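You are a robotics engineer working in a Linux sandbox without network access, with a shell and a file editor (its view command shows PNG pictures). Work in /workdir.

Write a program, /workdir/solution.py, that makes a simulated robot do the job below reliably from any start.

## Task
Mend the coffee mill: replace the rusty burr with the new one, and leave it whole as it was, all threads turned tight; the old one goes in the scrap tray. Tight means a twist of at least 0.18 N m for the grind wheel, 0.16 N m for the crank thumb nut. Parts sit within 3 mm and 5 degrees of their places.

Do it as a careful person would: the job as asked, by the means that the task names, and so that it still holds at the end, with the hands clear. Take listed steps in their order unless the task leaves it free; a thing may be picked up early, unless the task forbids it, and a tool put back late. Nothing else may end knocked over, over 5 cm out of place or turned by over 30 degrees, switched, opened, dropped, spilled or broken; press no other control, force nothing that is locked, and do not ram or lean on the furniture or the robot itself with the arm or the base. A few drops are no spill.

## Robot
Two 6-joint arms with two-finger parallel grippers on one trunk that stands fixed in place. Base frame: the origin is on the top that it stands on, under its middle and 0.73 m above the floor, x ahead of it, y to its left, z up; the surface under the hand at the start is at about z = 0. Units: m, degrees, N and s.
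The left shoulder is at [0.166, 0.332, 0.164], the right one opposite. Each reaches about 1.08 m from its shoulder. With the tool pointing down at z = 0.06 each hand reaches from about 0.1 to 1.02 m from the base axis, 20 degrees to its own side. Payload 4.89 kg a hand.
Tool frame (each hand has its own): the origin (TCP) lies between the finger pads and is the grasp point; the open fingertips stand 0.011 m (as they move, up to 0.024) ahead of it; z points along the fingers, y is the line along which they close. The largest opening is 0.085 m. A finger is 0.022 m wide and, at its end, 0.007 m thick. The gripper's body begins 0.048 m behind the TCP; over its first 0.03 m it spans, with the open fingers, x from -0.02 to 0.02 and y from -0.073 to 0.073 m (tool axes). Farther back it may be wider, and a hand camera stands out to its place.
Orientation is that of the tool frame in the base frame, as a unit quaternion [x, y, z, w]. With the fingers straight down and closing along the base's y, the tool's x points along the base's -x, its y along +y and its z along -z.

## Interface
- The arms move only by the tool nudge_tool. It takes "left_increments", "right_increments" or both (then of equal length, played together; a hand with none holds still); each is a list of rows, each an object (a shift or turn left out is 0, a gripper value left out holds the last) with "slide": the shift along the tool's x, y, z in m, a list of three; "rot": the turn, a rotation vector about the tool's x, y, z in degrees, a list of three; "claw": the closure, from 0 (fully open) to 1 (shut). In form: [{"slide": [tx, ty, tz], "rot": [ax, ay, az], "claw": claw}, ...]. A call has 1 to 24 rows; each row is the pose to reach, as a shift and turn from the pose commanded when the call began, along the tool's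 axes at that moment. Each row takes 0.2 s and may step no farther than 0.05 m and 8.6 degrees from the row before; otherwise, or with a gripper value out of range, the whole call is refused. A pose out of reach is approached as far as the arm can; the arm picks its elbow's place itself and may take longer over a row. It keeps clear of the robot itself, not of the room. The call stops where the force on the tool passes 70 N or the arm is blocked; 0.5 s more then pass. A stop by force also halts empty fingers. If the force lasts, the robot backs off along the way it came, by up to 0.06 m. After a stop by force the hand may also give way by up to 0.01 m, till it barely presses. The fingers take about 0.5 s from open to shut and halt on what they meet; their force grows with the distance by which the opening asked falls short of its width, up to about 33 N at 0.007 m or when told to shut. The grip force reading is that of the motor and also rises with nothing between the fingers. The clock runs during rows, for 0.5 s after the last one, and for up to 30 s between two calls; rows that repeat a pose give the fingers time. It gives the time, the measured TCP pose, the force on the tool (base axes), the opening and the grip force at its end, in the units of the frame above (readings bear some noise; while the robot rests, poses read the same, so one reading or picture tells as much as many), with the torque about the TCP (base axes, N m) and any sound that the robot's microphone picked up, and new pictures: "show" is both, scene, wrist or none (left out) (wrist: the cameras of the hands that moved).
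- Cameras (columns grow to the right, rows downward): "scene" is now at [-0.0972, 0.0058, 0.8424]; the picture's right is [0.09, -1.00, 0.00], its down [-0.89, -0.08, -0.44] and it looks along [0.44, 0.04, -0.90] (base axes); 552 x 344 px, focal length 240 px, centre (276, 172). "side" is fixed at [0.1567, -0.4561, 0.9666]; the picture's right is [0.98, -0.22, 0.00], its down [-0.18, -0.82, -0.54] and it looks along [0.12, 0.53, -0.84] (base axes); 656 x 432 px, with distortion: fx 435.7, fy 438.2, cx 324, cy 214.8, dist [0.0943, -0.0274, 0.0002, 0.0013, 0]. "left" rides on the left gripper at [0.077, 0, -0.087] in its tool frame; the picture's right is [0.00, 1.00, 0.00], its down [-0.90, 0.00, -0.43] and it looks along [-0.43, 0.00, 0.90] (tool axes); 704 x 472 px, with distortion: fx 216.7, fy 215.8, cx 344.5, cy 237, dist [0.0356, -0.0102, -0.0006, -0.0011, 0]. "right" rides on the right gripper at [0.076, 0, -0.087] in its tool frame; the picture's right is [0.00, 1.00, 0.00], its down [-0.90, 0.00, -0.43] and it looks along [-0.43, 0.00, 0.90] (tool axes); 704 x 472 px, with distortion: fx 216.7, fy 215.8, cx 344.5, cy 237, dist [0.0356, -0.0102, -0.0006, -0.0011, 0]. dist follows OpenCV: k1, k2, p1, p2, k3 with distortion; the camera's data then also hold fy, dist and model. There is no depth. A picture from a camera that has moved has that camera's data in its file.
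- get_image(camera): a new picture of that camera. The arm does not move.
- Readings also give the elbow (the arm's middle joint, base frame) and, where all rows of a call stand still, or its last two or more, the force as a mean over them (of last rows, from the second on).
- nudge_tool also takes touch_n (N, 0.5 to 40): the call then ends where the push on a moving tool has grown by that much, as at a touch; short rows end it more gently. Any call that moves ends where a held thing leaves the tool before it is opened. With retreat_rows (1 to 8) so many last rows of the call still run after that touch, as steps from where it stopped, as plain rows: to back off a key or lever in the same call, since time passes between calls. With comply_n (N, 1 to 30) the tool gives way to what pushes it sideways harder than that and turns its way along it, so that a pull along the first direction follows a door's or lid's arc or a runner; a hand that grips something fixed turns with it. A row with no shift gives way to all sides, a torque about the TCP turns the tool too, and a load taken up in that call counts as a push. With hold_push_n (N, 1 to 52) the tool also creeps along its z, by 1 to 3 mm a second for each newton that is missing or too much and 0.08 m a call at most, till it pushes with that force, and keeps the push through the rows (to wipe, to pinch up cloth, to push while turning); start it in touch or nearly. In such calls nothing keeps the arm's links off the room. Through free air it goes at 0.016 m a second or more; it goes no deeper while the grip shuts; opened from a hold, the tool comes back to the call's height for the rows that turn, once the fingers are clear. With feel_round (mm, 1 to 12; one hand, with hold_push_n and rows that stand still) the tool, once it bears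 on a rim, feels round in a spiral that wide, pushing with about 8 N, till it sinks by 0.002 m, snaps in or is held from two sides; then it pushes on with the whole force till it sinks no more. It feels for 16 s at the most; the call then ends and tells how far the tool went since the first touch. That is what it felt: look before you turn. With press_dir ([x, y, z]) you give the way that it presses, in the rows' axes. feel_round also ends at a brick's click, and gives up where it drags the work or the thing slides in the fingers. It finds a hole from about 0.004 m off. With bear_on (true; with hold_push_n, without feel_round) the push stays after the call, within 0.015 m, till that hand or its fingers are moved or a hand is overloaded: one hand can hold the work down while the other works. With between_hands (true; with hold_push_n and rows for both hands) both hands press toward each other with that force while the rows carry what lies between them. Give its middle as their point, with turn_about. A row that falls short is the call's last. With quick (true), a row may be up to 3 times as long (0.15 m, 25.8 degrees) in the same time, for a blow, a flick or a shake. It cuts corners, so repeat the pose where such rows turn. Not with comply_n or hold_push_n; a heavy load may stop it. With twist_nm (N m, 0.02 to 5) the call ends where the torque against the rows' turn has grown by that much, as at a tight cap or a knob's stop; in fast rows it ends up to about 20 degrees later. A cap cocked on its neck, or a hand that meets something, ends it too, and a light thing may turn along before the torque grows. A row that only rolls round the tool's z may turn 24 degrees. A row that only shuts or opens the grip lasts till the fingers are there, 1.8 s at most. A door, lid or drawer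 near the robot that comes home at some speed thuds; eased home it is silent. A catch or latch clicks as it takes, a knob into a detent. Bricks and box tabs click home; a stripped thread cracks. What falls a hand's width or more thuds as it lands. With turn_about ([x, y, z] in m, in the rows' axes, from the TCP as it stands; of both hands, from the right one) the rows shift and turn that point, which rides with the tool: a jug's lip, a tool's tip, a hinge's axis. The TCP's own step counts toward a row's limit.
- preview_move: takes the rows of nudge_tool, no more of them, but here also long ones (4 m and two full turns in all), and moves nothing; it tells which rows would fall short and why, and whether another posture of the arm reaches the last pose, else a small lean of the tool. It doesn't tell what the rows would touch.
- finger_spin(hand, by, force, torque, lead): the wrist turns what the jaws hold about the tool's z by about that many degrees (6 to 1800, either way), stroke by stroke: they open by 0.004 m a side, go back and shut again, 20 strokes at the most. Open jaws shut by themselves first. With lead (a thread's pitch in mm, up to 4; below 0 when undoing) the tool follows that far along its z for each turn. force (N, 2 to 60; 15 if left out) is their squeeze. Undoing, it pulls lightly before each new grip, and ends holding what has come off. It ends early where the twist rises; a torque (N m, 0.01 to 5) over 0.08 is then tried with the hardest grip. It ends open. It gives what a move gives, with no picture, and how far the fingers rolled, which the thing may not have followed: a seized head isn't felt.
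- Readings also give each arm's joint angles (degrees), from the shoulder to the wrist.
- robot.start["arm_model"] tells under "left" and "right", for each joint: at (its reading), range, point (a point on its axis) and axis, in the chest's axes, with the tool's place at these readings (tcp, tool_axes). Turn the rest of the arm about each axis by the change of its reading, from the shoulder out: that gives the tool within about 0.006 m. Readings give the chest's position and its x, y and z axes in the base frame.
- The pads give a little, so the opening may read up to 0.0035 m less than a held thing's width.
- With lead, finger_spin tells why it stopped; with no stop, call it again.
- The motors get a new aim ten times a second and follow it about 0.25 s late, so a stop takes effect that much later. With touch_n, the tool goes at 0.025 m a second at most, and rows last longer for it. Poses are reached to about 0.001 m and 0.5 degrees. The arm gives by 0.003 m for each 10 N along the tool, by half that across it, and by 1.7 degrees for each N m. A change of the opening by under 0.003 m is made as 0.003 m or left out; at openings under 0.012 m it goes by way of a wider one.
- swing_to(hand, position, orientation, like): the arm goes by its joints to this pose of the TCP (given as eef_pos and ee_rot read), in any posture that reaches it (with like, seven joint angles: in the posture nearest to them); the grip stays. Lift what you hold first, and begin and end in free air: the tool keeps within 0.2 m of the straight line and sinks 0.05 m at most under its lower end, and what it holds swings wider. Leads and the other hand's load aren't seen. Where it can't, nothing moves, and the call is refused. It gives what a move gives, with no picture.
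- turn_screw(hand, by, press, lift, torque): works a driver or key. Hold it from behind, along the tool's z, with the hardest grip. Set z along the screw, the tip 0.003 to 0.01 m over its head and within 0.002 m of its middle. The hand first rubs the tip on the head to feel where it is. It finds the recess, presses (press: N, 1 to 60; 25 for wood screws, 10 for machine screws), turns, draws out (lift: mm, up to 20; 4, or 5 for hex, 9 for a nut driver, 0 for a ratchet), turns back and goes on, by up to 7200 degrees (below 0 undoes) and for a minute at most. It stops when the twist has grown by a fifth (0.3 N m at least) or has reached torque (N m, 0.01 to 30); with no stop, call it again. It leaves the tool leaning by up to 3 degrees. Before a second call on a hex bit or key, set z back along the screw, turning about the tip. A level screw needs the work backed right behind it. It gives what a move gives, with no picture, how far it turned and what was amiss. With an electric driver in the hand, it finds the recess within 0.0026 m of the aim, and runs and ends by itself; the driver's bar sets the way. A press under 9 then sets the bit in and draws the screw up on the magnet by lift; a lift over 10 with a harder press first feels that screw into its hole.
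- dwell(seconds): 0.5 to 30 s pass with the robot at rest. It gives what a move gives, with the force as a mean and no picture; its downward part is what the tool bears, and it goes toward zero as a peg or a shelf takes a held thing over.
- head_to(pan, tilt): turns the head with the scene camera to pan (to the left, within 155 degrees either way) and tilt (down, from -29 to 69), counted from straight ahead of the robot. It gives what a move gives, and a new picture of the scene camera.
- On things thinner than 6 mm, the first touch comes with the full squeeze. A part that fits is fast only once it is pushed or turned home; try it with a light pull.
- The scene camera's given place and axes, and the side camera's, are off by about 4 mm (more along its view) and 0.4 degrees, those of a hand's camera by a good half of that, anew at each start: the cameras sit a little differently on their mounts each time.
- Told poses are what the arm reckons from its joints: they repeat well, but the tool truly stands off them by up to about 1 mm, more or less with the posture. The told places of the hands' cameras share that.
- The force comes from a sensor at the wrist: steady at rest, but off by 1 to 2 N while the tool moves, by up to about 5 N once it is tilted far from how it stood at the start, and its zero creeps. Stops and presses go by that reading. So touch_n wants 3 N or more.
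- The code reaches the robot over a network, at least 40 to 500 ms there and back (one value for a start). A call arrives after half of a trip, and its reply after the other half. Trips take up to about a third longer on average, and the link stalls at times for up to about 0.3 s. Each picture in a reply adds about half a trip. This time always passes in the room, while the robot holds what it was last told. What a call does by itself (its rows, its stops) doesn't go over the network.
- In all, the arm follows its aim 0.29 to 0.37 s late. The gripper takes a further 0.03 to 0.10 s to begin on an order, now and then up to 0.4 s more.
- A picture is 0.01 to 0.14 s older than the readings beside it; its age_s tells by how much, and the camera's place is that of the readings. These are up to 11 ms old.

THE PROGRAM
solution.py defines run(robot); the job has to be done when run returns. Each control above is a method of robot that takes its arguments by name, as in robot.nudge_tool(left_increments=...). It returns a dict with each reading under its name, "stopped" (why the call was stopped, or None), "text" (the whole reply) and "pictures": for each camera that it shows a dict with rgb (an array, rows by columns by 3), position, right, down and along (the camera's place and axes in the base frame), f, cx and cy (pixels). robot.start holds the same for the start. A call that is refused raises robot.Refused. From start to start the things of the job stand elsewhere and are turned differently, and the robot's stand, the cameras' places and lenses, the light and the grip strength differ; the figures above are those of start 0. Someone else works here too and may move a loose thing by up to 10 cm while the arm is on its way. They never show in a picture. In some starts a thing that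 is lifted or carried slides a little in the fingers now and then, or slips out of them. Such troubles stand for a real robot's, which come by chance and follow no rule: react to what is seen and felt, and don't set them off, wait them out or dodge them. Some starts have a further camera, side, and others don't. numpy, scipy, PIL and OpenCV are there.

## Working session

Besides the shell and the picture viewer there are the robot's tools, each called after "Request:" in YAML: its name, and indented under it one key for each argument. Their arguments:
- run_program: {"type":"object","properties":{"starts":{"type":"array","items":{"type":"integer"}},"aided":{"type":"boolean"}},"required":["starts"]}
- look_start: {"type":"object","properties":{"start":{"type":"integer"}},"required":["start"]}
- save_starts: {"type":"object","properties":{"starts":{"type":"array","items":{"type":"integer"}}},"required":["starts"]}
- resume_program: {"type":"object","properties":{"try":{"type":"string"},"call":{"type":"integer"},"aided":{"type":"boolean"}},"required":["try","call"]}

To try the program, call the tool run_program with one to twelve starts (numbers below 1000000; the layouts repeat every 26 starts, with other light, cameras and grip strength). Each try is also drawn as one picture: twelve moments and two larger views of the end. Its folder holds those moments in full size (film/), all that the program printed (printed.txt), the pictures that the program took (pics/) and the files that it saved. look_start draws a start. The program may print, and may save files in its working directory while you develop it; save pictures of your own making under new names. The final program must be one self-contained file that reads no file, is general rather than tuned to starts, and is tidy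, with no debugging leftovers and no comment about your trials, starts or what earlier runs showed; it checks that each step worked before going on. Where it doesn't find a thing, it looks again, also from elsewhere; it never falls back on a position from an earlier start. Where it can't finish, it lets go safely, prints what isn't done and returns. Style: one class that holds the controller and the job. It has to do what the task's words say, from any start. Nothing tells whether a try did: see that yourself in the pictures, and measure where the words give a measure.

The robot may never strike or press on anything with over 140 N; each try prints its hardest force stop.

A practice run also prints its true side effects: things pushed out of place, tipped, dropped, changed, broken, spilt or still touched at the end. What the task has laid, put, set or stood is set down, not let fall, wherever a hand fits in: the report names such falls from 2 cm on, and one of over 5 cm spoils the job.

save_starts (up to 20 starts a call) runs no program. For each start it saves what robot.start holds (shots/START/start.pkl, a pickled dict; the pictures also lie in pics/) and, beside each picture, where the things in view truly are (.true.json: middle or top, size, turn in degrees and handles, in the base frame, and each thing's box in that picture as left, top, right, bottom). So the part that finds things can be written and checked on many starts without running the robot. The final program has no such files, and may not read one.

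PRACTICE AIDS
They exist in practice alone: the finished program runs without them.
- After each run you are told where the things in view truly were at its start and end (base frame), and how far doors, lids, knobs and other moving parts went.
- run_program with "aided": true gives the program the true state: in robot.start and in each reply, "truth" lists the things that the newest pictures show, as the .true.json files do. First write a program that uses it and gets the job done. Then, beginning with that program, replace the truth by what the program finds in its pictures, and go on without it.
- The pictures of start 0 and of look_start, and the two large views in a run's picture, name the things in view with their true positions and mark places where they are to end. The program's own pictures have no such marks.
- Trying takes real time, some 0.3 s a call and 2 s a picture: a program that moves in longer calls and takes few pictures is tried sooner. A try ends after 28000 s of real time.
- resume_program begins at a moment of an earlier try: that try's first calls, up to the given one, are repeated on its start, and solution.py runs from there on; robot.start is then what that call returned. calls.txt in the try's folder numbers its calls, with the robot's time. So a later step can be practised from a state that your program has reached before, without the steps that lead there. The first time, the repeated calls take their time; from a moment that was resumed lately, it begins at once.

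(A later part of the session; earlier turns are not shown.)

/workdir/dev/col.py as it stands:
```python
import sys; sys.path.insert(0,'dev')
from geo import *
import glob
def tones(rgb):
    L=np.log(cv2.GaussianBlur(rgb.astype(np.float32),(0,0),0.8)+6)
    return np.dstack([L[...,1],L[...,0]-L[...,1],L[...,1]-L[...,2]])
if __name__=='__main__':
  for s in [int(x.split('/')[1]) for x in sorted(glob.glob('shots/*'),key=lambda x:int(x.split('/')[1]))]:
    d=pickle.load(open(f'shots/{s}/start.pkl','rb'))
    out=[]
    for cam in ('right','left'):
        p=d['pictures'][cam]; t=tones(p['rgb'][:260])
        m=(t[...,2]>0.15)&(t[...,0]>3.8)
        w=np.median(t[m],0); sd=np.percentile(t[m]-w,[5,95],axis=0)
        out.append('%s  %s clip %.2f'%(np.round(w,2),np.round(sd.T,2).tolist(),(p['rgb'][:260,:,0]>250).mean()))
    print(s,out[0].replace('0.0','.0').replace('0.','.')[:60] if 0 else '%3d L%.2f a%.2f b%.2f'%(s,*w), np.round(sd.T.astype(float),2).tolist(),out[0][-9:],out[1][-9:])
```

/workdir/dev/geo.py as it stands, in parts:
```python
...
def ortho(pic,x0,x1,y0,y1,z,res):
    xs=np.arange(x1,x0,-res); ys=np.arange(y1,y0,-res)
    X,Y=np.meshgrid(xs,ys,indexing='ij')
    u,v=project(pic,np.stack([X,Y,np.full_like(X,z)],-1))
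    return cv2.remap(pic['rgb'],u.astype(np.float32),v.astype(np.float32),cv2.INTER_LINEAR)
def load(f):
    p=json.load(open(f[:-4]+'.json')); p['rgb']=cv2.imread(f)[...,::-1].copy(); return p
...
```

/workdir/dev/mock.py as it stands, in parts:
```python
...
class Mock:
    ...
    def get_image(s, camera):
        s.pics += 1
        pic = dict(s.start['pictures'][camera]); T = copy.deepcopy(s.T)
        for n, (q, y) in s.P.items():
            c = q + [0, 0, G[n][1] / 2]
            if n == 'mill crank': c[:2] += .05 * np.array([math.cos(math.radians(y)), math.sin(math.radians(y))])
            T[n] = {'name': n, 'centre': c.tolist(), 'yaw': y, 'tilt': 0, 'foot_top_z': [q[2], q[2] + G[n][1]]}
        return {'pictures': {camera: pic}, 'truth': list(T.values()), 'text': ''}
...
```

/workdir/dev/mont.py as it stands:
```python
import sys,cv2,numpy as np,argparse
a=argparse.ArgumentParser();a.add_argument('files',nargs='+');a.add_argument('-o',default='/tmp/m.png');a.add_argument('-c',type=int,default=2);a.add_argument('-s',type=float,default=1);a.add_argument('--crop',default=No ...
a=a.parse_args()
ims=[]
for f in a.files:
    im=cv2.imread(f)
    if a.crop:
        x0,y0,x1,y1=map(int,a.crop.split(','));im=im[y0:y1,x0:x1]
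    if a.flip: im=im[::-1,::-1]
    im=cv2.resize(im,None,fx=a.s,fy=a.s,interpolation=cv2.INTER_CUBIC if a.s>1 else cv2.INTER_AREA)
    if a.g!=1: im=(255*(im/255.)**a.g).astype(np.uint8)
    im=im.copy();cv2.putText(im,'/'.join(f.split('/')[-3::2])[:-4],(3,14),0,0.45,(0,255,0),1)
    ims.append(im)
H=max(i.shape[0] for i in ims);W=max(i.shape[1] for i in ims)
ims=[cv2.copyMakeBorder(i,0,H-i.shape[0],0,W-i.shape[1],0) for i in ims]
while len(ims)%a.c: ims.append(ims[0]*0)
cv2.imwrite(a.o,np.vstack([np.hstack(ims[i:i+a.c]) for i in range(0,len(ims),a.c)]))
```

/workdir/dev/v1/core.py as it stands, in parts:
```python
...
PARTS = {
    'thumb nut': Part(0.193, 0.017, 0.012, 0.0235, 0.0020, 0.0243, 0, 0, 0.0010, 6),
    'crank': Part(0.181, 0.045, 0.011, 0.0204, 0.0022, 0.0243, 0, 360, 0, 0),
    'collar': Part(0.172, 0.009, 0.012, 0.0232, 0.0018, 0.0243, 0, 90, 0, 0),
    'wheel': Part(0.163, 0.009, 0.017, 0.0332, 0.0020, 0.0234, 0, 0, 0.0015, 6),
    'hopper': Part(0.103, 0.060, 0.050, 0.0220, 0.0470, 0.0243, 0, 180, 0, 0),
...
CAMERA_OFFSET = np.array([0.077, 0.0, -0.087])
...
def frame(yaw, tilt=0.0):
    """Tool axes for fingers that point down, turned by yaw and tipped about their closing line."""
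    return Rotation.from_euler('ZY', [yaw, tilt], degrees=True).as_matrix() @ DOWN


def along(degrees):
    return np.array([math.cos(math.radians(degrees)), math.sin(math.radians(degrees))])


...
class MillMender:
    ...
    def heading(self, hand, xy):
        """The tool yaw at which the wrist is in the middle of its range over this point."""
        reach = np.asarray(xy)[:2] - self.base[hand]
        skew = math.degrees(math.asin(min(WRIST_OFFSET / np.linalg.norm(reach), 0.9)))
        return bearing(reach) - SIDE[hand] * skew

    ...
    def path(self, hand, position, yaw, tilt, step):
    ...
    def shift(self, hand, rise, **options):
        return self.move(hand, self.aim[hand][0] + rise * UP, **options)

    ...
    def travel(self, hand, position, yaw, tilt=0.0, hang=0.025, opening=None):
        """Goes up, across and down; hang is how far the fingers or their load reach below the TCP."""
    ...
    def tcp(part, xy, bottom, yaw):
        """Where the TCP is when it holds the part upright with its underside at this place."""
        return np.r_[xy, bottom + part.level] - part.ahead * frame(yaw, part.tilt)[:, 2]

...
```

View /tmp/m.png

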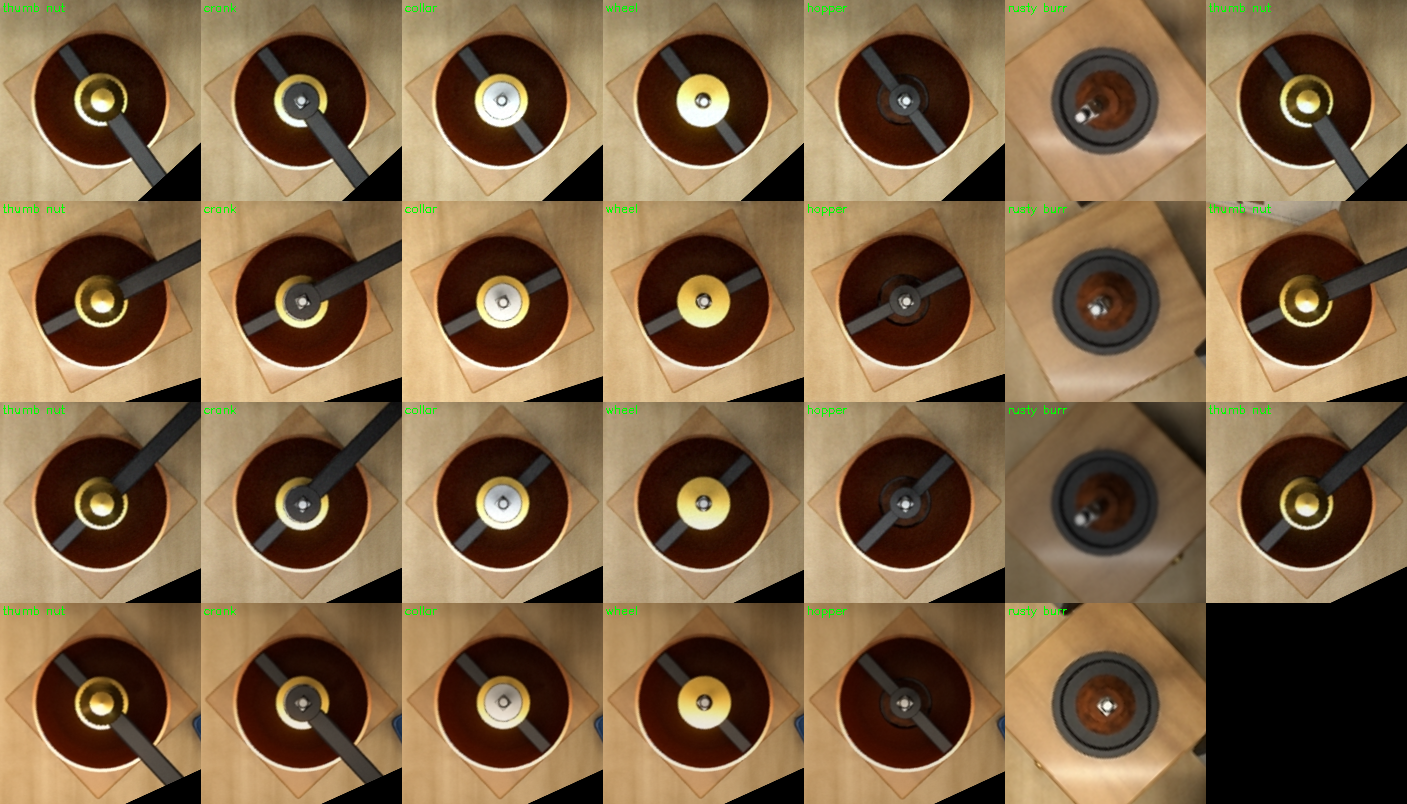

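View /tmp/m2.png

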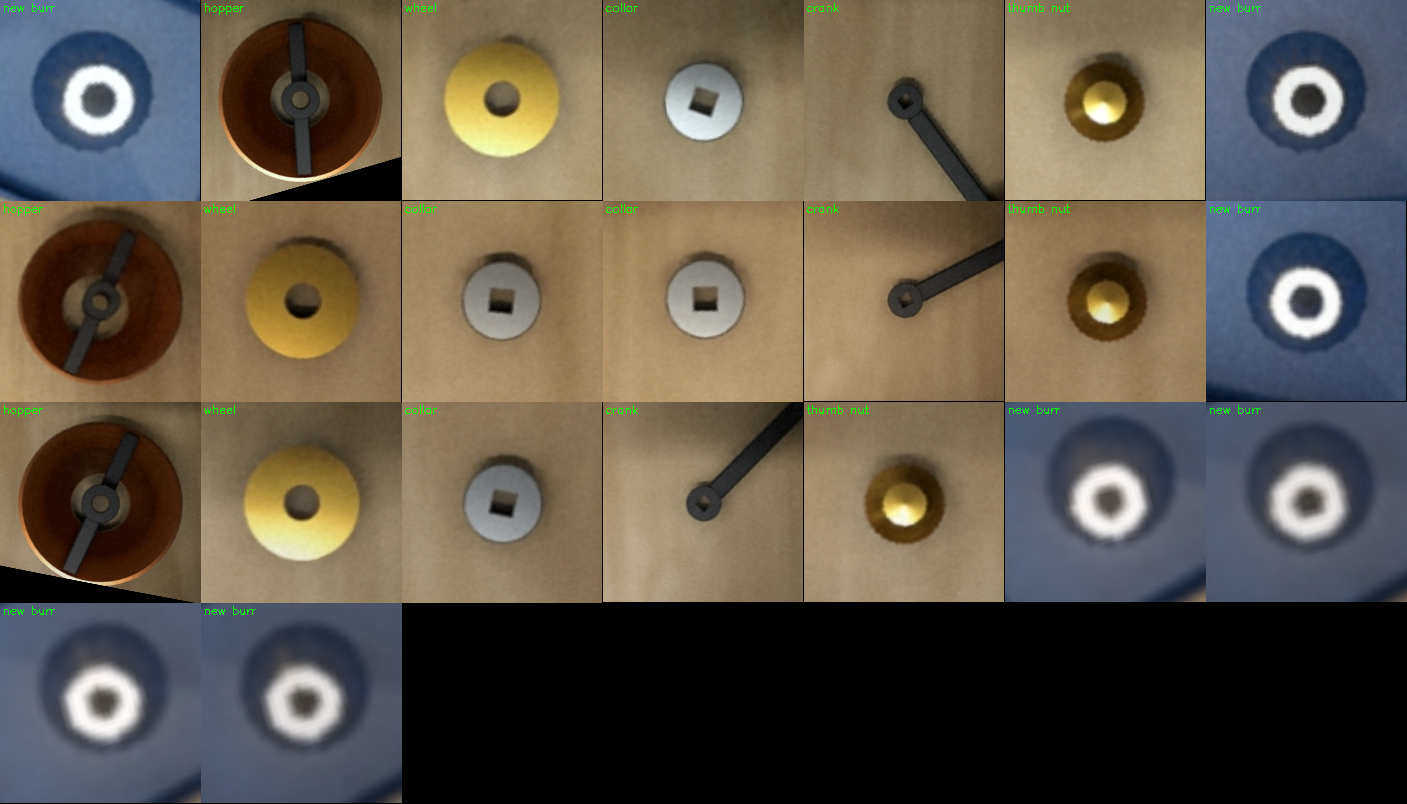

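```bash
cd /workdir; python3 - <<'E'
import json,glob,numpy as np,pickle
for s in range(26):
    T={}
    for f in glob.glob(f'shots/{s}/pics/*.true.json'):
        for t in json.load(open(f))['things']: T[t['name']]=t
    d=pickle.load(open(f'shots/{s}/start.pkl','rb'))
    b=T['coffee mill body']; t=T.get('cmill scrap'); n=T['new burr']; l=T['coffee mill leaflet']
    print(s,'mill',b['centre'][:2],int(b['yaw']),'scrap',t and t['top'][:2],t and int(t['yaw']),'new',n['centre'][:2],'leaf',l['centre'][:2],int(l['yaw']),'R',np.round(d['right_eef_pos'],2).tolist(),'L',np.round(d['left_eef_pos'],2).tolist())
d=pickle.load(open('shots/0/start.pkl','rb'))
for h in ('left','right'):
    m=d['arm_model'][h]
    for k,v in m.items(): print(h,k,np.round(v,3).tolist() if not isinstance(v,str) else v)
E
```

```text
0 mill [0.273, 0.167] -110 scrap [0.236, 0.407] -73 new [0.251, -0.239] leaf [0.656, 0.07] -92 R [0.38, 0.06, 0.41] L [0.45, 0.67, 0.44]
1 mill [0.283, 0.18] -112 scrap [0.233, 0.384] -101 new [0.213, -0.283] leaf [0.632, 0.172] -95 R [0.38, 0.07, 0.38] L [0.44, 0.51, 0.38]
2 mill [0.18, -0.05] -80 scrap [0.278, 0.256] -79 new [0.207, -0.473] leaf [0.643, 0.026] -95 R [0.49, -0.26, 0.44] L [0.44, 0.17, 0.41]
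3 mill [0.196, -0.099] -76 scrap [0.239, 0.301] -71 new [0.226, -0.408] leaf [0.639, -0.029] -90 R [0.51, -0.37, 0.45] L [0.47, 0.06, 0.44]
4 mill [0.368, -0.18] -93 scrap [0.274, 0.375] -60 new [0.259, -0.331] leaf [0.62, 0.079] -100 R [0.43, -0.35, 0.46] L [0.47, 0.08, 0.38]
5 mill [0.277, -0.079] -72 scrap [0.24, 0.424] -103 new [0.243, -0.288] leaf [0.618, 0.053] -87 R [0.42, -0.22, 0.45] L [0.58, 0.22, 0.37]
6 mill [0.329, -0.139] -67 scrap [0.224, 0.386] -114 new [0.257, -0.342] leaf [0.626, 0.046] -93 R [0.45, -0.34, 0.44] L [0.47, 0.07, 0.46]
7 mill [0.23, -0.083] -144 scrap [0.283, 0.352] -89 new [0.239, -0.302] leaf [0.648, 0.066] -88 R [0.43, -0.2, 0.47] L [0.46, 0.12, 0.38]
8 mill [0.294, -0.084] -178 scrap [0.218, 0.324] -110 new [0.26, -0.367] leaf [0.625, -0.093] -92 R [0.41, -0.43, 0.46] L [0.47, 0.01, 0.41]
9 mill [0.33, -0.157] -69 scrap [0.245, 0.354] -61 new [0.254, -0.362] leaf [0.621, 0.022] -97 R [0.55, -0.51, 0.41] L [0.47, 0.03, 0.43]
10 mill [0.277, -0.172] -25 scrap [0.207, 0.271] -99 new [0.265, -0.416] leaf [0.616, 0.033] -98 R [0.33, -0.46, 0.43] L [0.47, -0.05, 0.42]
11 mill [0.187, -0.087] -79 scrap [0.266, 0.286] -86 new [0.226, -0.39] leaf [0.631, -0.07] -98 R [0.57, -0.44, 0.38] L [0.46, 0.1, 0.39]
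12 mill [0.175, -0.085] -128 scrap [0.256, 0.449] -66 new [0.258, -0.265] leaf [0.656, 0.158] -89 R [0.59, -0.27, 0.37] L [0.54, 0.16, 0.38]Traceback (most recent call last):
  File "<stdin>", line 7, in <module>
KeyError: 'coffee mill leaflet'
```

```bash
cd /workdir; python3 - <<'E'
import json,glob,numpy as np,pickle
for s in range(13,26):
    T={}
    for f in glob.glob(f'shots/{s}/pics/*.true.json'):
        for t in json.load(open(f))['things']: T[t['name']]=t
    d=pickle.load(open(f'shots/{s}/start.pkl','rb'))
    b=T['coffee mill body']; t=T.get('cmill scrap'); n=T.get('new burr'); l=T.get('coffee mill leaflet')
    print(s,'mill',b['centre'][:2],int(b['yaw']),'scrap',t and t['top'][:2],t and int(t['yaw']),'new',n and n['centre'][:2],'leaf',l and l['centre'][:2],l and int(l['yaw']),'R',np.round(d['right_eef_pos'],2).tolist(),'L',np.round(d['left_eef_pos'],2).tolist())
d=pickle.load(open('shots/0/start.pkl','rb'))
for h in ('left','right'):
    m=d['arm_model'][h]
    for k,v in m.items(): print(h,k,v)
E
```

```text
13 mill [0.223, -0.15] -86 scrap [0.234, 0.247] -104 new [0.237, -0.413] leaf None None R [0.43, -0.51, 0.43] L [0.39, 0.01, 0.47]
14 mill [0.28, 0.192] -42 scrap [0.246, 0.453] -101 new [0.225, -0.252] leaf [0.63, 0.177] -83 R [0.39, 0.03, 0.42] L [0.35, 0.52, 0.43]
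15 mill [0.23, -0.087] -45 scrap [0.266, 0.463] -73 new [0.221, -0.327] leaf [0.633, 0.096] -82 R [0.43, -0.19, 0.43] L [0.52, 0.2, 0.38]
16 mill [0.262, -0.114] -20 scrap [0.265, 0.32] -68 new [0.253, -0.412] leaf [0.623, 0.043] -98 R [0.53, -0.32, 0.41] L [0.46, 0.13, 0.39]
17 mill [0.274, -0.181] -119 scrap [0.265, 0.253] -116 new [0.232, -0.413] leaf [0.605, -0.085] -100 R [0.37, -0.43, 0.42] L [0.56, -0.03, 0.37]
18 mill [0.255, -0.187] -137 scrap [0.26, 0.302] -106 new [0.219, -0.37] leaf [0.643, -0.126] -88 R [0.33, -0.34, 0.42] L [0.47, -0.01, 0.45]
19 mill [0.34, -0.202] -65 scrap [0.268, 0.278] -123 new [0.243, -0.391] leaf [0.627, -0.045] -95 R [0.36, -0.43, 0.4] L [0.47, 0.01, 0.44]
20 mill [0.278, -0.053] -129 scrap [0.232, 0.254] -56 new [0.212, -0.374] leaf [0.621, -0.057] -88 R [0.49, -0.27, 0.38] L [0.52, 0.21, 0.36]
21 mill [0.362, -0.186] -63 scrap [0.245, 0.327] -106 new [0.257, -0.402] leaf [0.617, -0.056] -99 R [0.38, -0.41, 0.45] L [0.47, 0.07, 0.41]
22 mill [0.348, -0.132] -141 scrap [0.247, 0.353] -65 new [0.217, -0.363] leaf None None R [0.51, -0.41, 0.38] L [0.38, 0.1, 0.47]
23 mill [0.265, 0.165] -43 scrap [0.254, 0.422] -62 new [0.238, -0.228] leaf [0.628, 0.002] -82 R [0.39, 0.03, 0.43] L [0.44, 0.59, 0.47]
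24 mill [0.204, -0.129] -35 scrap [0.26, 0.258] -100 new [0.246, -0.322] leaf [0.647, -0.03] -89 R [0.45, -0.4, 0.42] L [0.47, 0.03, 0.44]
25 mill [0.291, -0.169] -45 scrap [0.247, 0.263] -60 new [0.211, -0.422] leaf [0.652, -0.118] -91 R [0.51, -0.55, 0.4] L [0.47, 0.02, 0.39]
left at [-50.43, -5.27, 0.01, 81.29, 76.06, 89.93, -50.44]
left range [[-170.0, 170.0], [-95.0, 112.0], [0.0, 0.0], [2.0, 164.0], [-66.0, 273.0], [-170.0, 170.0], [-175.0, 175.0]]
left point [[0.06, 0.42, 0.0], [0.1664, 0.3321, 0.0], [0.1664, 0.3321, 0.0], [0.0405, 0.3855, 0.4232], [0.2829, 0.6787, 0.5179], [0.3808, 0.5978, 0.5179], [0.4446, 0.6748, 0.418]]
left axis [[0.0, 0.0, -1.0], [-0.7708, 0.6371, 0.0], [0.0, 0.0, 0.0], [-0.7708, 0.6371, 0.0], [0.7708, -0.6371, 0.0], [0.6371, 0.7708, 0.0007], [-0.0013, 0.0002, 1.0]]
left slides [False, False, False, False, False, False, False]
left tcp [0.4448, 0.6748, 0.276]
left tool_axes [[-1.0, 0.0002, -0.0013], [0.0002, 1.0, -0.0002], [0.0013, -0.0002, -1.0]]
right at [43.12, 10.98, 0.0, 68.53, 79.59, 90.02, 42.94]
right range [[-170.0, 170.0], [-95.0, 112.0], [0.0, 0.0], [2.0, 164.0], [-66.0, 273.0], [-170.0, 170.0], [-175.0, 175.0]]
right point [[0.06, -0.42, 0.0], [-0.0343, -0.3193, 0.0], [-0.0343, -0.3193, 0.0], [0.1143, -0.3596, 0.4173], [0.3957, -0.0961, 0.4886], [0.3089, -0.0034, 0.4886], [0.382, 0.065, 0.3887]]
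right axis [[0.0, 0.0, 1.0], [-0.6835, 0.73, 0.0], [0.0, 0.0, 0.0], [-0.6835, 0.73, 0.0], [0.6835, -0.73, 0.0], [-0.73, -0.6835, -0.0013], [0.0012, 0.0006, -1.0]]
right slides [False, False, False, False, False, False, False]
right tcp [0.3822, 0.0651, 0.2467]
right tool_axes [[-1.0, -0.003, -0.0012], [-0.003, 1.0, 0.0006], [0.0012, 0.0006, -1.0]]
```

```bash
cd /workdir; mkdir -p dev/t; cat > dev/t/reach.py <<'E'

def run(robot):
    m = MillMender(robot)
    T = {t['name']: t for t in robot.start['truth']}
    def odd(): return ' | '.join(l for l in m.state['text'].split('\n') if not l.startswith(('time:', 'left_', 'right_', 'chest', 'head pan')) and 'joints allow' not in l)[:170]
    h0 = -m.state['left_joint angles'][0]
    for h in (max(h0, 20), 90, 165):
        R = frame(h); p = np.r_[m.base['left'] + 0.34 * along(h) + 0.133 * along(h - 90), 0.45]
        try:
            m.state = robot.swing_to(hand='left', position=p.tolist(), orientation=Rotation.from_matrix(R).as_quat().tolist(), like=[-h, -10, 0, 80, 80, 90, 0])
            if odd(): print('swing', h, odd())
        except robot.Refused as e: print('refused', h, str(e)[:200])
    print(m.state['time'], m.state['left_joint angles'])
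    if abs(T['coffee mill body']['centre'][1] - 0.167) < 0.002:
        for pan in (150, 90, -90, -150): robot.head_to(pan=pan, tilt=30)
    m.mill = np.array(T['coffee mill body']['centre'][:2])
    h = m.heading('right', m.mill)
    for z, d, tilt in ((0.34, 0, 0), (0.26, -166, 0), (0.26, 0, 0), (0.26, 166, 0), (0.26, 0, 30)):
        pos = np.r_[m.mill - (frame(h + d, tilt) @ CAMERA_OFFSET)[:2], z]
        if not m.travel('right', pos, h + d, tilt): print('mill', z, d, tilt, odd())
    r = robot.get_image(camera='right'); T.update({t['name']: t for t in r['truth']})
    m.travel('right', np.r_[0.36, 0.25, 0.33], 40, 0)
    r = robot.get_image(camera='right'); T.update({t['name']: t for t in r['truth']})
    xy = np.array(T['cmill scrap']['top'][:2]); part = PARTS['rusty burr']
    for yaw in (0, 35, 70):
        for tilt in (30, 0):
            ok = m.travel('right', m.tcp(part, xy, 0.02, yaw), yaw, tilt, 0.045, opening=0.02)
            print(yaw, tilt, ok, np.round(m.state['right_joint angles']).astype(int).tolist() if ok else odd())
            if yaw == 0 and tilt: robot.get_image(camera='right')
            m.shift('right', 0.1)
E
cat dev/v1/core.py dev/t/reach.py > solution.py
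```

```text
(no output)
```

Request:
run_program:
  starts: [0,6,14,10,12]
  aided: true

```text
start 0: the program ran to its end; ended at 58 s after 33 calls; force stops 0; side effects: none; picture: runs/018_start0/film.png
truly, at the start (base frame, m): coffee mill body middle [0.273, 0.167, 0.102], turned -110.0 degrees; new burr middle [0.251, -0.239, 0.02], turned -114.0 degrees; mill hopper middle [0.273, 0.167, 0.133], turned -110.0 degrees; lock collar middle [0.273, 0.167, 0.176], turned -110.0 degrees; mill crank middle [0.256, 0.121, 0.203], turned -110.0 degrees; grind wheel middle [0.273, 0.167, 0.168], turned -110.0 degrees; crank thumb nut middle [0.273, 0.167, 0.201], turned -110.0 degrees; rusty burr middle [0.273, 0.167, 0.119], turned -110.0 degrees; cmill scrap top [0.236, 0.407, 0.004], turned -73.0 degrees; coffee mill drawer middle [0.253, 0.175, 0.028], slid to 0.0 (shut 0.0, open 0.06); coffee mill leaflet middle [0.656, 0.07, 0.133], turned -92.0 degrees
truly, at the end (base frame, m): coffee mill body middle [0.273, 0.167, 0.102], turned -110.0 degrees; new burr middle [0.251, -0.239, 0.02], turned -114.0 degrees; mill hopper middle [0.273, 0.167, 0.133], turned -110.0 degrees; lock collar middle [0.273, 0.167, 0.176], turned -110.0 degrees; mill crank middle [0.256, 0.121, 0.203], turned -110.0 degrees; grind wheel middle [0.273, 0.167, 0.168], turned -110.0 degrees; crank thumb nut middle [0.273, 0.167, 0.201], turned -110.0 degrees; rusty burr middle [0.273, 0.167, 0.119], turned -110.0 degrees; cmill scrap top [0.236, 0.407, 0.004], turned -73.0 degrees; scrap tray middle [0.236, 0.407, 0.015], turned -73.0 degrees; coffee mill drawer middle [0.253, 0.175, 0.028], slid to 0.0 (shut 0.0, open 0.06)
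truly, parts that move: coffee mill drawer slides from 0 (shut) to 60 (open) mm: 0 at the start, 0 to 0 on the way, 0 at the end
6.1 [-165.4, -18.0, 0.0, 89.5, 71.2, 89.8, -0.3]
0 30 False right hand out of reach, approached as far as the arm can: row 4 (row 4: joint 3 at its end (1 is at the shoulder); short by 0.016 m and 4.0 degrees)
0 0 False right hand out of reach, approached as far as the arm can: row 3 (row 3: the arm would meet the other arm; short by 0.026 m and 6.0 degrees)
35 30 False right hand out of reach, approached as far as the arm can: row 1 (row 1: joint 3 at its end (1 is at the shoulder); short by 0.01 m and 5.0 degrees)
35 0 False right hand out of reach, approached as far as the arm can: row 1 (row 1: the arm would meet the other arm; short by 0.014 m and 6.0 degrees)
70 30 False right hand out of reach, approached as far as the arm can: row 1 (row 1: joint 3 at its end (1 is at the shoulder); short by 0.007 m and 7.0 degrees)
70 0 False right hand out of reach, approached as far as the arm can: row 1 (row 1: the arm would meet the other arm; short by 0.008 m and 7.0 degrees)

start 6: the program ran to its end; ended at 56 s after 33 calls; force stops 0; side effects: none; picture: runs/018_start6/film.png
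truly, at the start (base frame, m): coffee mill body middle [0.329, -0.139, 0.102], turned -67.0 degrees; new burr middle [0.257, -0.342, 0.02], turned -74.0 degrees; mill hopper middle [0.329, -0.139, 0.133], turned -67.0 degrees; lock collar middle [0.329, -0.139, 0.176], turned -67.0 degrees; mill crank middle [0.349, -0.185, 0.203], turned -67.0 degrees; grind wheel middle [0.329, -0.139, 0.168], turned -67.0 degrees; crank thumb nut middle [0.329, -0.139, 0.201], turned -67.0 degrees; rusty burr middle [0.329, -0.139, 0.119], turned -67.0 degrees; cmill scrap top [0.224, 0.386, 0.004], turned -114.0 degrees; coffee mill leaflet middle [0.626, 0.046, 0.133], turned -93.0 degrees
truly, at the end (base frame, m): coffee mill body middle [0.329, -0.139, 0.102], turned -67.0 degrees; new burr middle [0.257, -0.342, 0.02], turned -74.0 degrees; mill hopper middle [0.329, -0.139, 0.133], turned -67.0 degrees; lock collar middle [0.329, -0.139, 0.176], turned -67.0 degrees; mill crank middle [0.349, -0.185, 0.203], turned -67.0 degrees; grind wheel middle [0.329, -0.139, 0.168], turned -67.0 degrees; crank thumb nut middle [0.329, -0.139, 0.201], turned -67.0 degrees; rusty burr middle [0.329, -0.139, 0.119], turned -67.0 degrees; cmill scrap top [0.224, 0.386, 0.004], turned -114.0 degrees; scrap tray middle [0.224, 0.386, 0.015], turned -114.0 degrees; yellow t-shirt middle [0.175, 0.77, 0.002], its own corners (two of the hem, then the upper outer ends) [[-0.03, 0.619, 0.002], [-0.03, 0.921, 0.003], [0.276, 1.0, 0.003], [0.276, 0.54, 0.003]], the middle of its top edge [0.355, 0.77, 0.002], 100% lying open
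truly, parts that move: coffee mill drawer slides from 0 (shut) to 60 (open) mm: 0 at the start, 0 to 0 on the way, 0 at the end
6.5 [-165.3, -18.1, 0.0, 89.6, 71.4, 89.8, -0.5]
0 30 False right hand out of reach, approached as far as the arm can: row 5 (row 5: joint 3 at its end (1 is at the shoulder); short by 0.016 m and 4.0 degrees)
0 0 False right hand out of reach, approached as far as the arm can: row 2 (row 2: the arm would meet the other arm; short by 0.025 m and 0.0 degrees)
35 30 False right hand out of reach, approached as far as the arm can: row 5 (row 5: joint 3 at its end (1 is at the shoulder); short by 0.003 m and 3.0 degrees)
35 0 True [69, 54, 0, 53, 106, 90, 34]
70 30 False right hand out of reach, approached as far as the arm can: row 4 (row 4: joint 3 at its end (1 is at the shoulder); short by 0.006 m and 6.0 degrees)
70 0 True [69, 54, 0, 52, 106, 90, -1]

start 14: the program ran to its end; ended at 48 s after 29 calls; force stops 0; side effects: none; picture: runs/018_start14/film.png
truly, at the start (base frame, m): coffee mill body middle [0.28, 0.192, 0.102], turned -42.0 degrees; new burr middle [0.225, -0.252, 0.02], turned -95.0 degrees; mill hopper middle [0.28, 0.192, 0.133], turned -42.0 degrees; lock collar middle [0.28, 0.192, 0.176], turned -42.0 degrees; mill crank middle [0.317, 0.159, 0.203], turned -42.0 degrees; grind wheel middle [0.28, 0.192, 0.168], turned -42.0 degrees; crank thumb nut middle [0.28, 0.192, 0.201], turned -42.0 degrees; rusty burr middle [0.28, 0.192, 0.119], turned -42.0 degrees; cmill scrap top [0.246, 0.453, 0.004], turned -101.0 degrees; coffee mill drawer middle [0.266, 0.177, 0.028], slid to 0.0 (shut 0.0, open 0.06); coffee mill leaflet middle [0.63, 0.177, 0.133], turned -83.0 degrees; scrap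 tray middle [0.246, 0.453, 0.015], turned -101.0 degrees
truly, at the end (base frame, m): coffee mill body middle [0.28, 0.192, 0.102], turned -42.0 degrees; new burr middle [0.225, -0.252, 0.02], turned -95.0 degrees; mill hopper middle [0.28, 0.192, 0.133], turned -42.0 degrees; lock collar middle [0.28, 0.192, 0.176], turned -42.0 degrees; mill crank middle [0.317, 0.159, 0.203], turned -42.0 degrees; grind wheel middle [0.28, 0.192, 0.168], turned -42.0 degrees; crank thumb nut middle [0.28, 0.192, 0.201], turned -42.0 degrees; rusty burr middle [0.28, 0.192, 0.119], turned -42.0 degrees; cmill scrap top [0.246, 0.453, 0.004], turned -101.0 degrees; scrap tray middle [0.246, 0.453, 0.015], turned -101.0 degrees; coffee mill drawer middle [0.266, 0.177, 0.028], slid to 0.0 (shut 0.0, open 0.06); coffee mill leaflet middle [0.63, 0.177, 0.133], turned -83.0 degrees
truly, parts that move: coffee mill drawer slides from 0 (shut) to 60 (open) mm: 0 at the start, 0 to 0 on the way, 0 at the end
6.9 [-165.4, -18.2, 0.0, 89.6, 71.2, 89.8, -0.2]
0 30 False right hand out of reach, approached as far as the arm can: row 3 (row 3: joint 3 at its end (1 is at the shoulder); short by 0.012 m and 3.0 degrees)
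0 0 False right hand out of reach, approached as far as the arm can: row 1 (row 1: joint 3 at its end (1 is at the shoulder); short by 0.014 m and 2.0 degrees)
35 30 False right hand out of reach, approached as far as the arm can: row 1 (row 1: joint 3 at its end (1 is at the shoulder); short by 0.032 m and 6.0 degrees)
35 0 False right hand out of reach, approached as far as the arm can: row 1 (row 1: joint 3 at its end (1 is at the shoulder); short by 0.023 m and 3.0 degrees)
70 30 False right hand out of reach, approached as far as the arm can: row 1 (row 1: joint 3 at its end (1 is at the shoulder); short by 0.018 m and 7.0 degrees)
70 0 False right hand out of reach, approached as far as the arm can: row 1 (row 1: joint 3 at its end (1 is at the shoulder); short by 0.016 m and 6.0 degrees)

start 10: the program ran to its end; ended at 72 s after 36 calls; force stops 0; side effects: none; picture: runs/018_start10/film.png
truly, at the start (base frame, m): coffee mill body middle [0.277, -0.172, 0.102], turned -25.0 degrees; new burr middle [0.265, -0.416, 0.02], turned -104.0 degrees; mill hopper middle [0.277, -0.172, 0.133], turned -25.0 degrees; lock collar middle [0.277, -0.172, 0.176], turned -23.0 degrees; mill crank middle [0.323, -0.191, 0.203], turned -22.0 degrees; grind wheel middle [0.277, -0.172, 0.167], turned -31.0 degrees; crank thumb nut middle [0.277, -0.172, 0.201], turned -27.0 degrees; rusty burr middle [0.277, -0.172, 0.119], turned -25.0 degrees; cmill scrap top [0.207, 0.271, 0.004], turned -99.0 degrees; coffee mill leaflet middle [0.616, 0.033, 0.133], turned -98.0 degrees; blue parts tray middle [0.265, -0.416, 0.006], turned -104.0 degrees
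truly, at the end (base frame, m): coffee mill body middle [0.277, -0.172, 0.102], turned -25.0 degrees; new burr middle [0.265, -0.416, 0.02], turned -104.0 degrees; mill hopper middle [0.277, -0.172, 0.133], turned -25.0 degrees; lock collar middle [0.277, -0.172, 0.176], turned -23.0 degrees; mill crank middle [0.323, -0.191, 0.203], turned -22.0 degrees; grind wheel middle [0.277, -0.172, 0.167], turned -31.0 degrees; crank thumb nut middle [0.277, -0.172, 0.201], turned -27.0 degrees; rusty burr middle [0.277, -0.172, 0.119], turned -25.0 degrees; cmill scrap top [0.207, 0.271, 0.004], turned -99.0 degrees; scrap tray middle [0.207, 0.271, 0.015], turned -99.0 degrees
truly, parts that move: coffee mill drawer slides from 0 (shut) to 60 (open) mm: 0.1 at the start, 0.1 to 0.1 on the way, 0.1 at the end
7.3 [-165.4, -18.1, 0.0, 89.6, 71.3, 89.8, -0.4]
0 30 True [58, 43, 0, 74, 99, 65, 54]
0 0 True [66, 37, 0, 83, 120, 90, 67]
35 30 True [62, 51, 0, 56, 80, 77, 24]
35 0 True [67, 38, 0, 82, 120, 90, 31]
70 30 True [68, 56, 0, 45, 71, 91, -2]
70 0 True [67, 38, 0, 82, 120, 90, -3]

start 12: the program ran to its end; ended at 61 s after 29 calls; force stops 0; side effects: none; picture: runs/018_start12/film.png
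truly, at the start (base frame, m): coffee mill body middle [0.175, -0.085, 0.102], turned -128.0 degrees; new burr middle [0.258, -0.265, 0.02], turned -88.0 degrees; mill hopper middle [0.175, -0.085, 0.133], turned -128.0 degrees; mill crank middle [0.145, -0.124, 0.203], turned -128.0 degrees; grind wheel middle [0.175, -0.085, 0.168], turned -128.0 degrees; crank thumb nut middle [0.175, -0.085, 0.201], turned -128.0 degrees; rusty burr middle [0.175, -0.085, 0.119], turned -128.0 degrees; cmill scrap top [0.256, 0.449, 0.004], turned -66.0 degrees; coffee mill leaflet middle [0.656, 0.158, 0.133], turned -89.0 degrees
truly, at the end (base frame, m): coffee mill body middle [0.175, -0.085, 0.102], turned -128.0 degrees; new burr middle [0.258, -0.265, 0.02], turned -88.0 degrees; mill hopper middle [0.175, -0.085, 0.133], turned -128.0 degrees; mill crank middle [0.145, -0.124, 0.203], turned -128.0 degrees; grind wheel middle [0.175, -0.085, 0.168], turned -128.0 degrees; crank thumb nut middle [0.175, -0.085, 0.201], turned -128.0 degrees; rusty burr middle [0.175, -0.085, 0.119], turned -128.0 degrees; cmill scrap top [0.256, 0.449, 0.004], turned -66.0 degrees; scrap tray middle [0.256, 0.449, 0.015], turned -66.0 degrees; yellow t-shirt middle [0.175, 0.87, 0.002], its own corners (two of the hem, then the upper outer ends) [[-0.03, 0.719, 0.002], [-0.03, 1.021, 0.003], [0.276, 1.1, 0.003], [0.276, 0.64, 0.003]], the middle of its top edge [0.355, 0.87, 0.002], 100% lying open
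truly, parts that move: coffee mill drawer slides from 0 (shut) to 60 (open) mm: 0 at the start, 0 to 0 on the way, 0 at the end
7.1 [-165.1, -18.0, 0.0, 89.5, 71.4, 90.1, -0.1]
mill 0.26 -166 0 the right upper arm leant on something, up to 72 N | hardest press of base, trunk or arm so far: 72 N | stops so far: 1 | stopped in row 22 (right hand): the arm was bloc
mill 0.26 166 0 the right upper arm leant on something, up to 69 N | hardest press of base, trunk or arm so far: 72 N | stops so far: 2 | stopped in row 22 (right hand): the arm was bloc
0 30 False right hand out of reach, approached as far as the arm can: row 3 (row 3: joint 3 at its end (1 is at the shoulder); short by 0.012 m and 2.0 degrees) | hardest press of b
0 0 True [68, 67, 0, 26, 93, 90, 68]
35 30 False right hand out of reach, approached as far as the arm can: row 1 (row 1: joint 3 at its end (1 is at the shoulder); short by 0.007 m and 7.0 degrees) | hardest press of b
35 0 True [68, 69, 0, 23, 92, 90, 34]
70 30 False right hand out of reach, approached as far as the arm can: row 1 (row 1: joint 3 at its end (1 is at the shoulder); short by 0.003 m and 7.0 degrees) | hardest press of b
70 0 True [69, 69, 0, 22, 91, 90, -2]
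```

```bash
cd /workdir; ls runs/018_start0/pics runs/018_start12/film; cat runs/018_start12/calls.txt | cut -c1-200 | head -14; python3 dev/mont.py $(ls runs/018_start0/pics/*scene.png | tail -4) -c 2 -g 0.6
```

```text
runs/018_start0/pics:
000_left.json
000_left.png
000_right.json
000_right.png
000_scene.json
000_scene.png
000_side.json
000_side.png
005_scene.json
005_scene.png
006_scene.json
006_scene.png
007_scene.json
007_scene.png
008_scene.json
008_scene.png
023_right.json
023_right.png
025_right.json
025_right.png
027_right.json
027_right.png

runs/018_start12/film:
00_0s.png
01_7s.png
02_16s.png
03_21s.png
04_27s.png
05_32s.png
06_32s.png
07_39s.png
08_44s.png
09_51s.png
10_56s.png
11_61s.png
1 1.7 s swing_to
2 4.2 s swing_to
3 7.1 s swing_to
4 10.3 s nudge_tool
5 15.7 s nudge_tool
6 20.9 s nudge_tool
7 22.0 s nudge_tool
8 27.1 s nudge_tool
9 32.0 s nudge_tool
10 32.4 s get_image
11 33.7 s nudge_tool
12 36.7 s nudge_tool
13 37.1 s get_image
14 38.8 s nudge_tool
```

View /tmp/m.png

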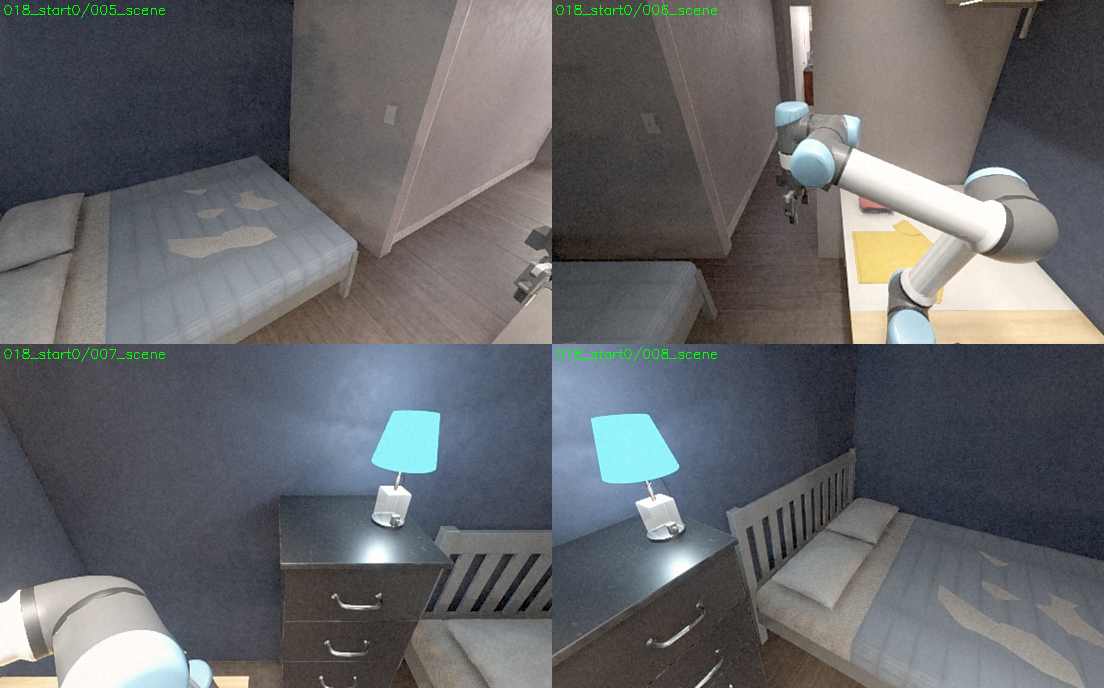

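View /workdir/runs/018_start12/film.png

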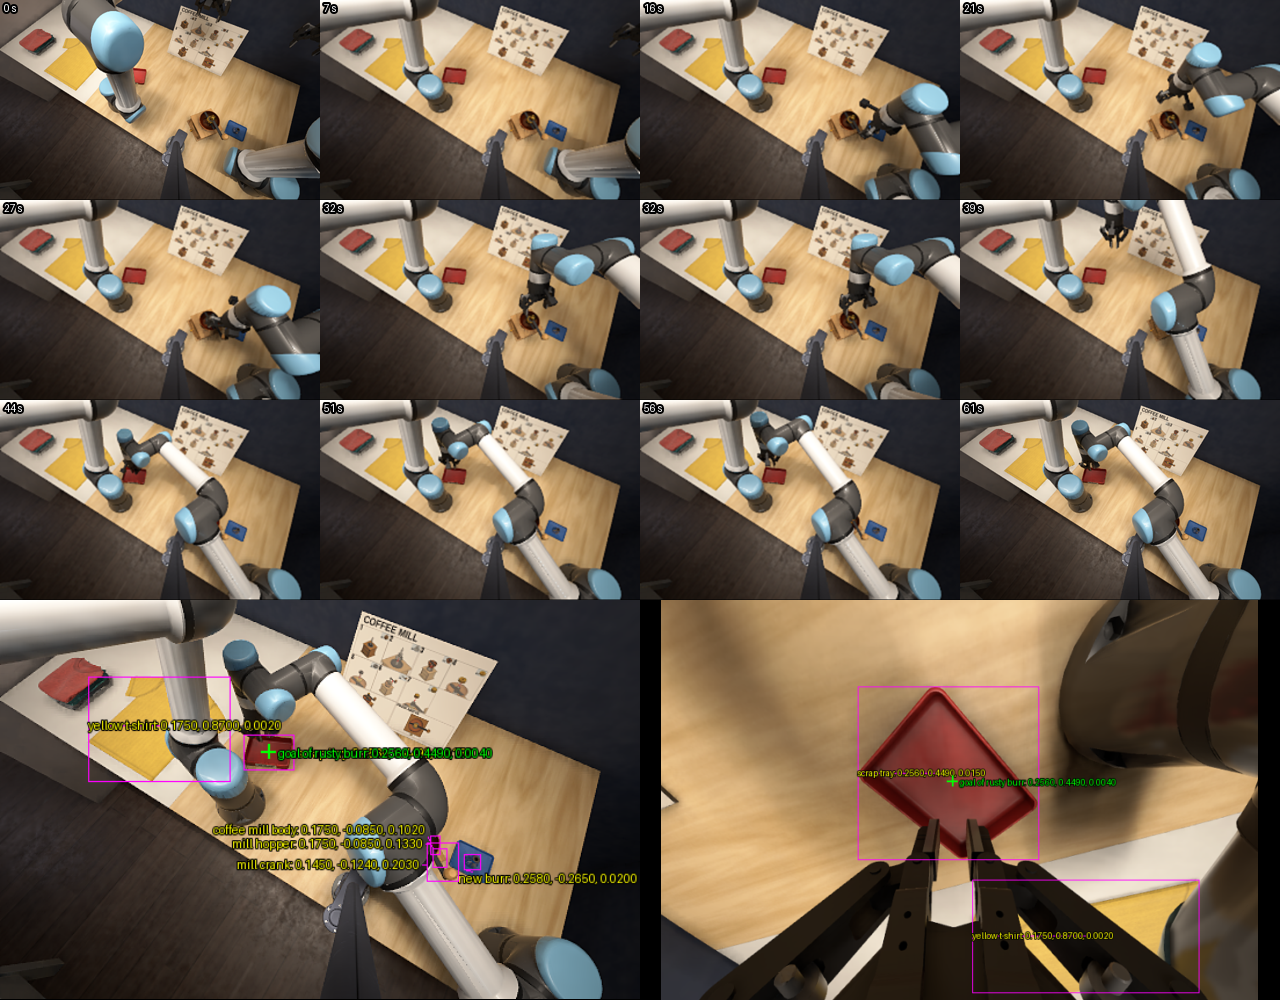

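```bash
cd /workdir; python3 - <<'E'
import sys; sys.path.insert(0,'dev')
from geo import *
from col import tones
p=load('runs/018_start0/pics/007_scene.png'); print({k:v for k,v in p.items() if k!='rgb'})
def ray(p,u,v): return np.array(p['along'])+(u-p['cx'])/p['f']*np.array(p['right'])+(v-p['cy'])/p['f']*np.array(p['down'])
def hit(p,u,v,ax,val): d=ray(p,u,v); o=np.array(p['position']); return o+d*(val-o[ax])/d[ax]
w=hit(p,265,660-344,2,-0.73); print('wall foot',w)
b=hit(p,280,497-344,1,w[1]+0.02); print('back corner',b)
for u,v in ((280,563),(447,563),(280,569)): print(hit(p,u,v-344,2,b[2]))
print('table corner',hit(p,247,677-344,2,0))
# table right edge per layout
for s in range(26):
    d=pickle.load(open(f'shots/{s}/start.pkl','rb')); q=d['pictures']['right']; q=dict(q); q['dist']=list(q['dist'])
    o=ortho(q,0.45,0.85,-0.9,-0.2,0,0.004); t=tones(o); m=(t[...,0]>3.6)&(t[...,2]>0.1)
    ys=np.arange(-0.2,-0.9,-0.004)[:m.shape[1]]; xs=np.arange(0.85,0.45,-0.004)[:m.shape[0]]
    T={}
    for f in glob.glob(f'shots/{s}/pics/*.true.json'):
        for t in json.load(open(f))['things']: T[t['name']]=t
    print(s,'edge y %.2f'%ys[m.sum(0)>5].min(),'far x %.2f'%xs[m.sum(1)>3].max(),T.get('yellow t-shirt',{}).get('centre'),end=' ; ')
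E
```

```text
{'position': [-0.1599, -0.0915, 0.889], 'right': [-1.0, -0.0012, 0.0], 'down': [-0.0006, 0.5003, -0.8658], 'along': [0.0011, -0.8658, -0.5003], 'f': 240.0, 'cx': 276.0, 'cy': 172.0, 'age_s': 0.027}
wall foot [-0.0859603  -0.98938948 -0.73      ]
back corner [-0.17494717 -0.96938948  0.47037395]
[-0.16970186 -0.57136646  0.47037395]
[-0.6045647  -0.5718883   0.47037395]
[-0.16940413 -0.54877394  0.47037395]
table corner [-0.0599646  -0.52735209  0.        ]
0 edge y -0.54 far x 0.85 None ; 1 edge y -0.54 far x 0.81 None ; 2 edge y -0.69 far x 0.85 None ; 3 edge y -0.69 far x 0.85 None ; 4 edge y -0.64 far x 0.77 None ; 5 edge y -0.54 far x 0.78 None ; 6 edge y -0.64 far x 0.78 None ; 7 edge y -0.54 far x 0.84 None ; 8 edge y -0.64 far x 0.77 None ; 9 edge y -0.65 far x 0.78 None ; 10 edge y -0.64 far x 0.78 None ; 11 edge y -0.69 far x 0.85 None ; 12 edge y -0.54 far x 0.85 None ; 13 edge y -0.64 far x 0.79 None ; 14 edge y -0.54 far x 0.85 None ; 15 edge y -0.58 far x 0.85 None ; 16 edge y -0.64 far x 0.85 None ; 17 edge y -0.64 far x 0.77 None ; 18 edge y -0.64 far x 0.85 None ; 19 edge y -0.70 far x 0.78 None ; 20 edge y -0.68 far x 0.85 None ; 21 edge y -0.64 far x 0.78 None ; 22 edge y -0.64 far x 0.77 None ; 23 edge y -0.54 far x 0.85 None ; 24 edge y -0.64 far x 0.77 None ; 25 edge y -0.64 far x 0.85 None ; 
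```

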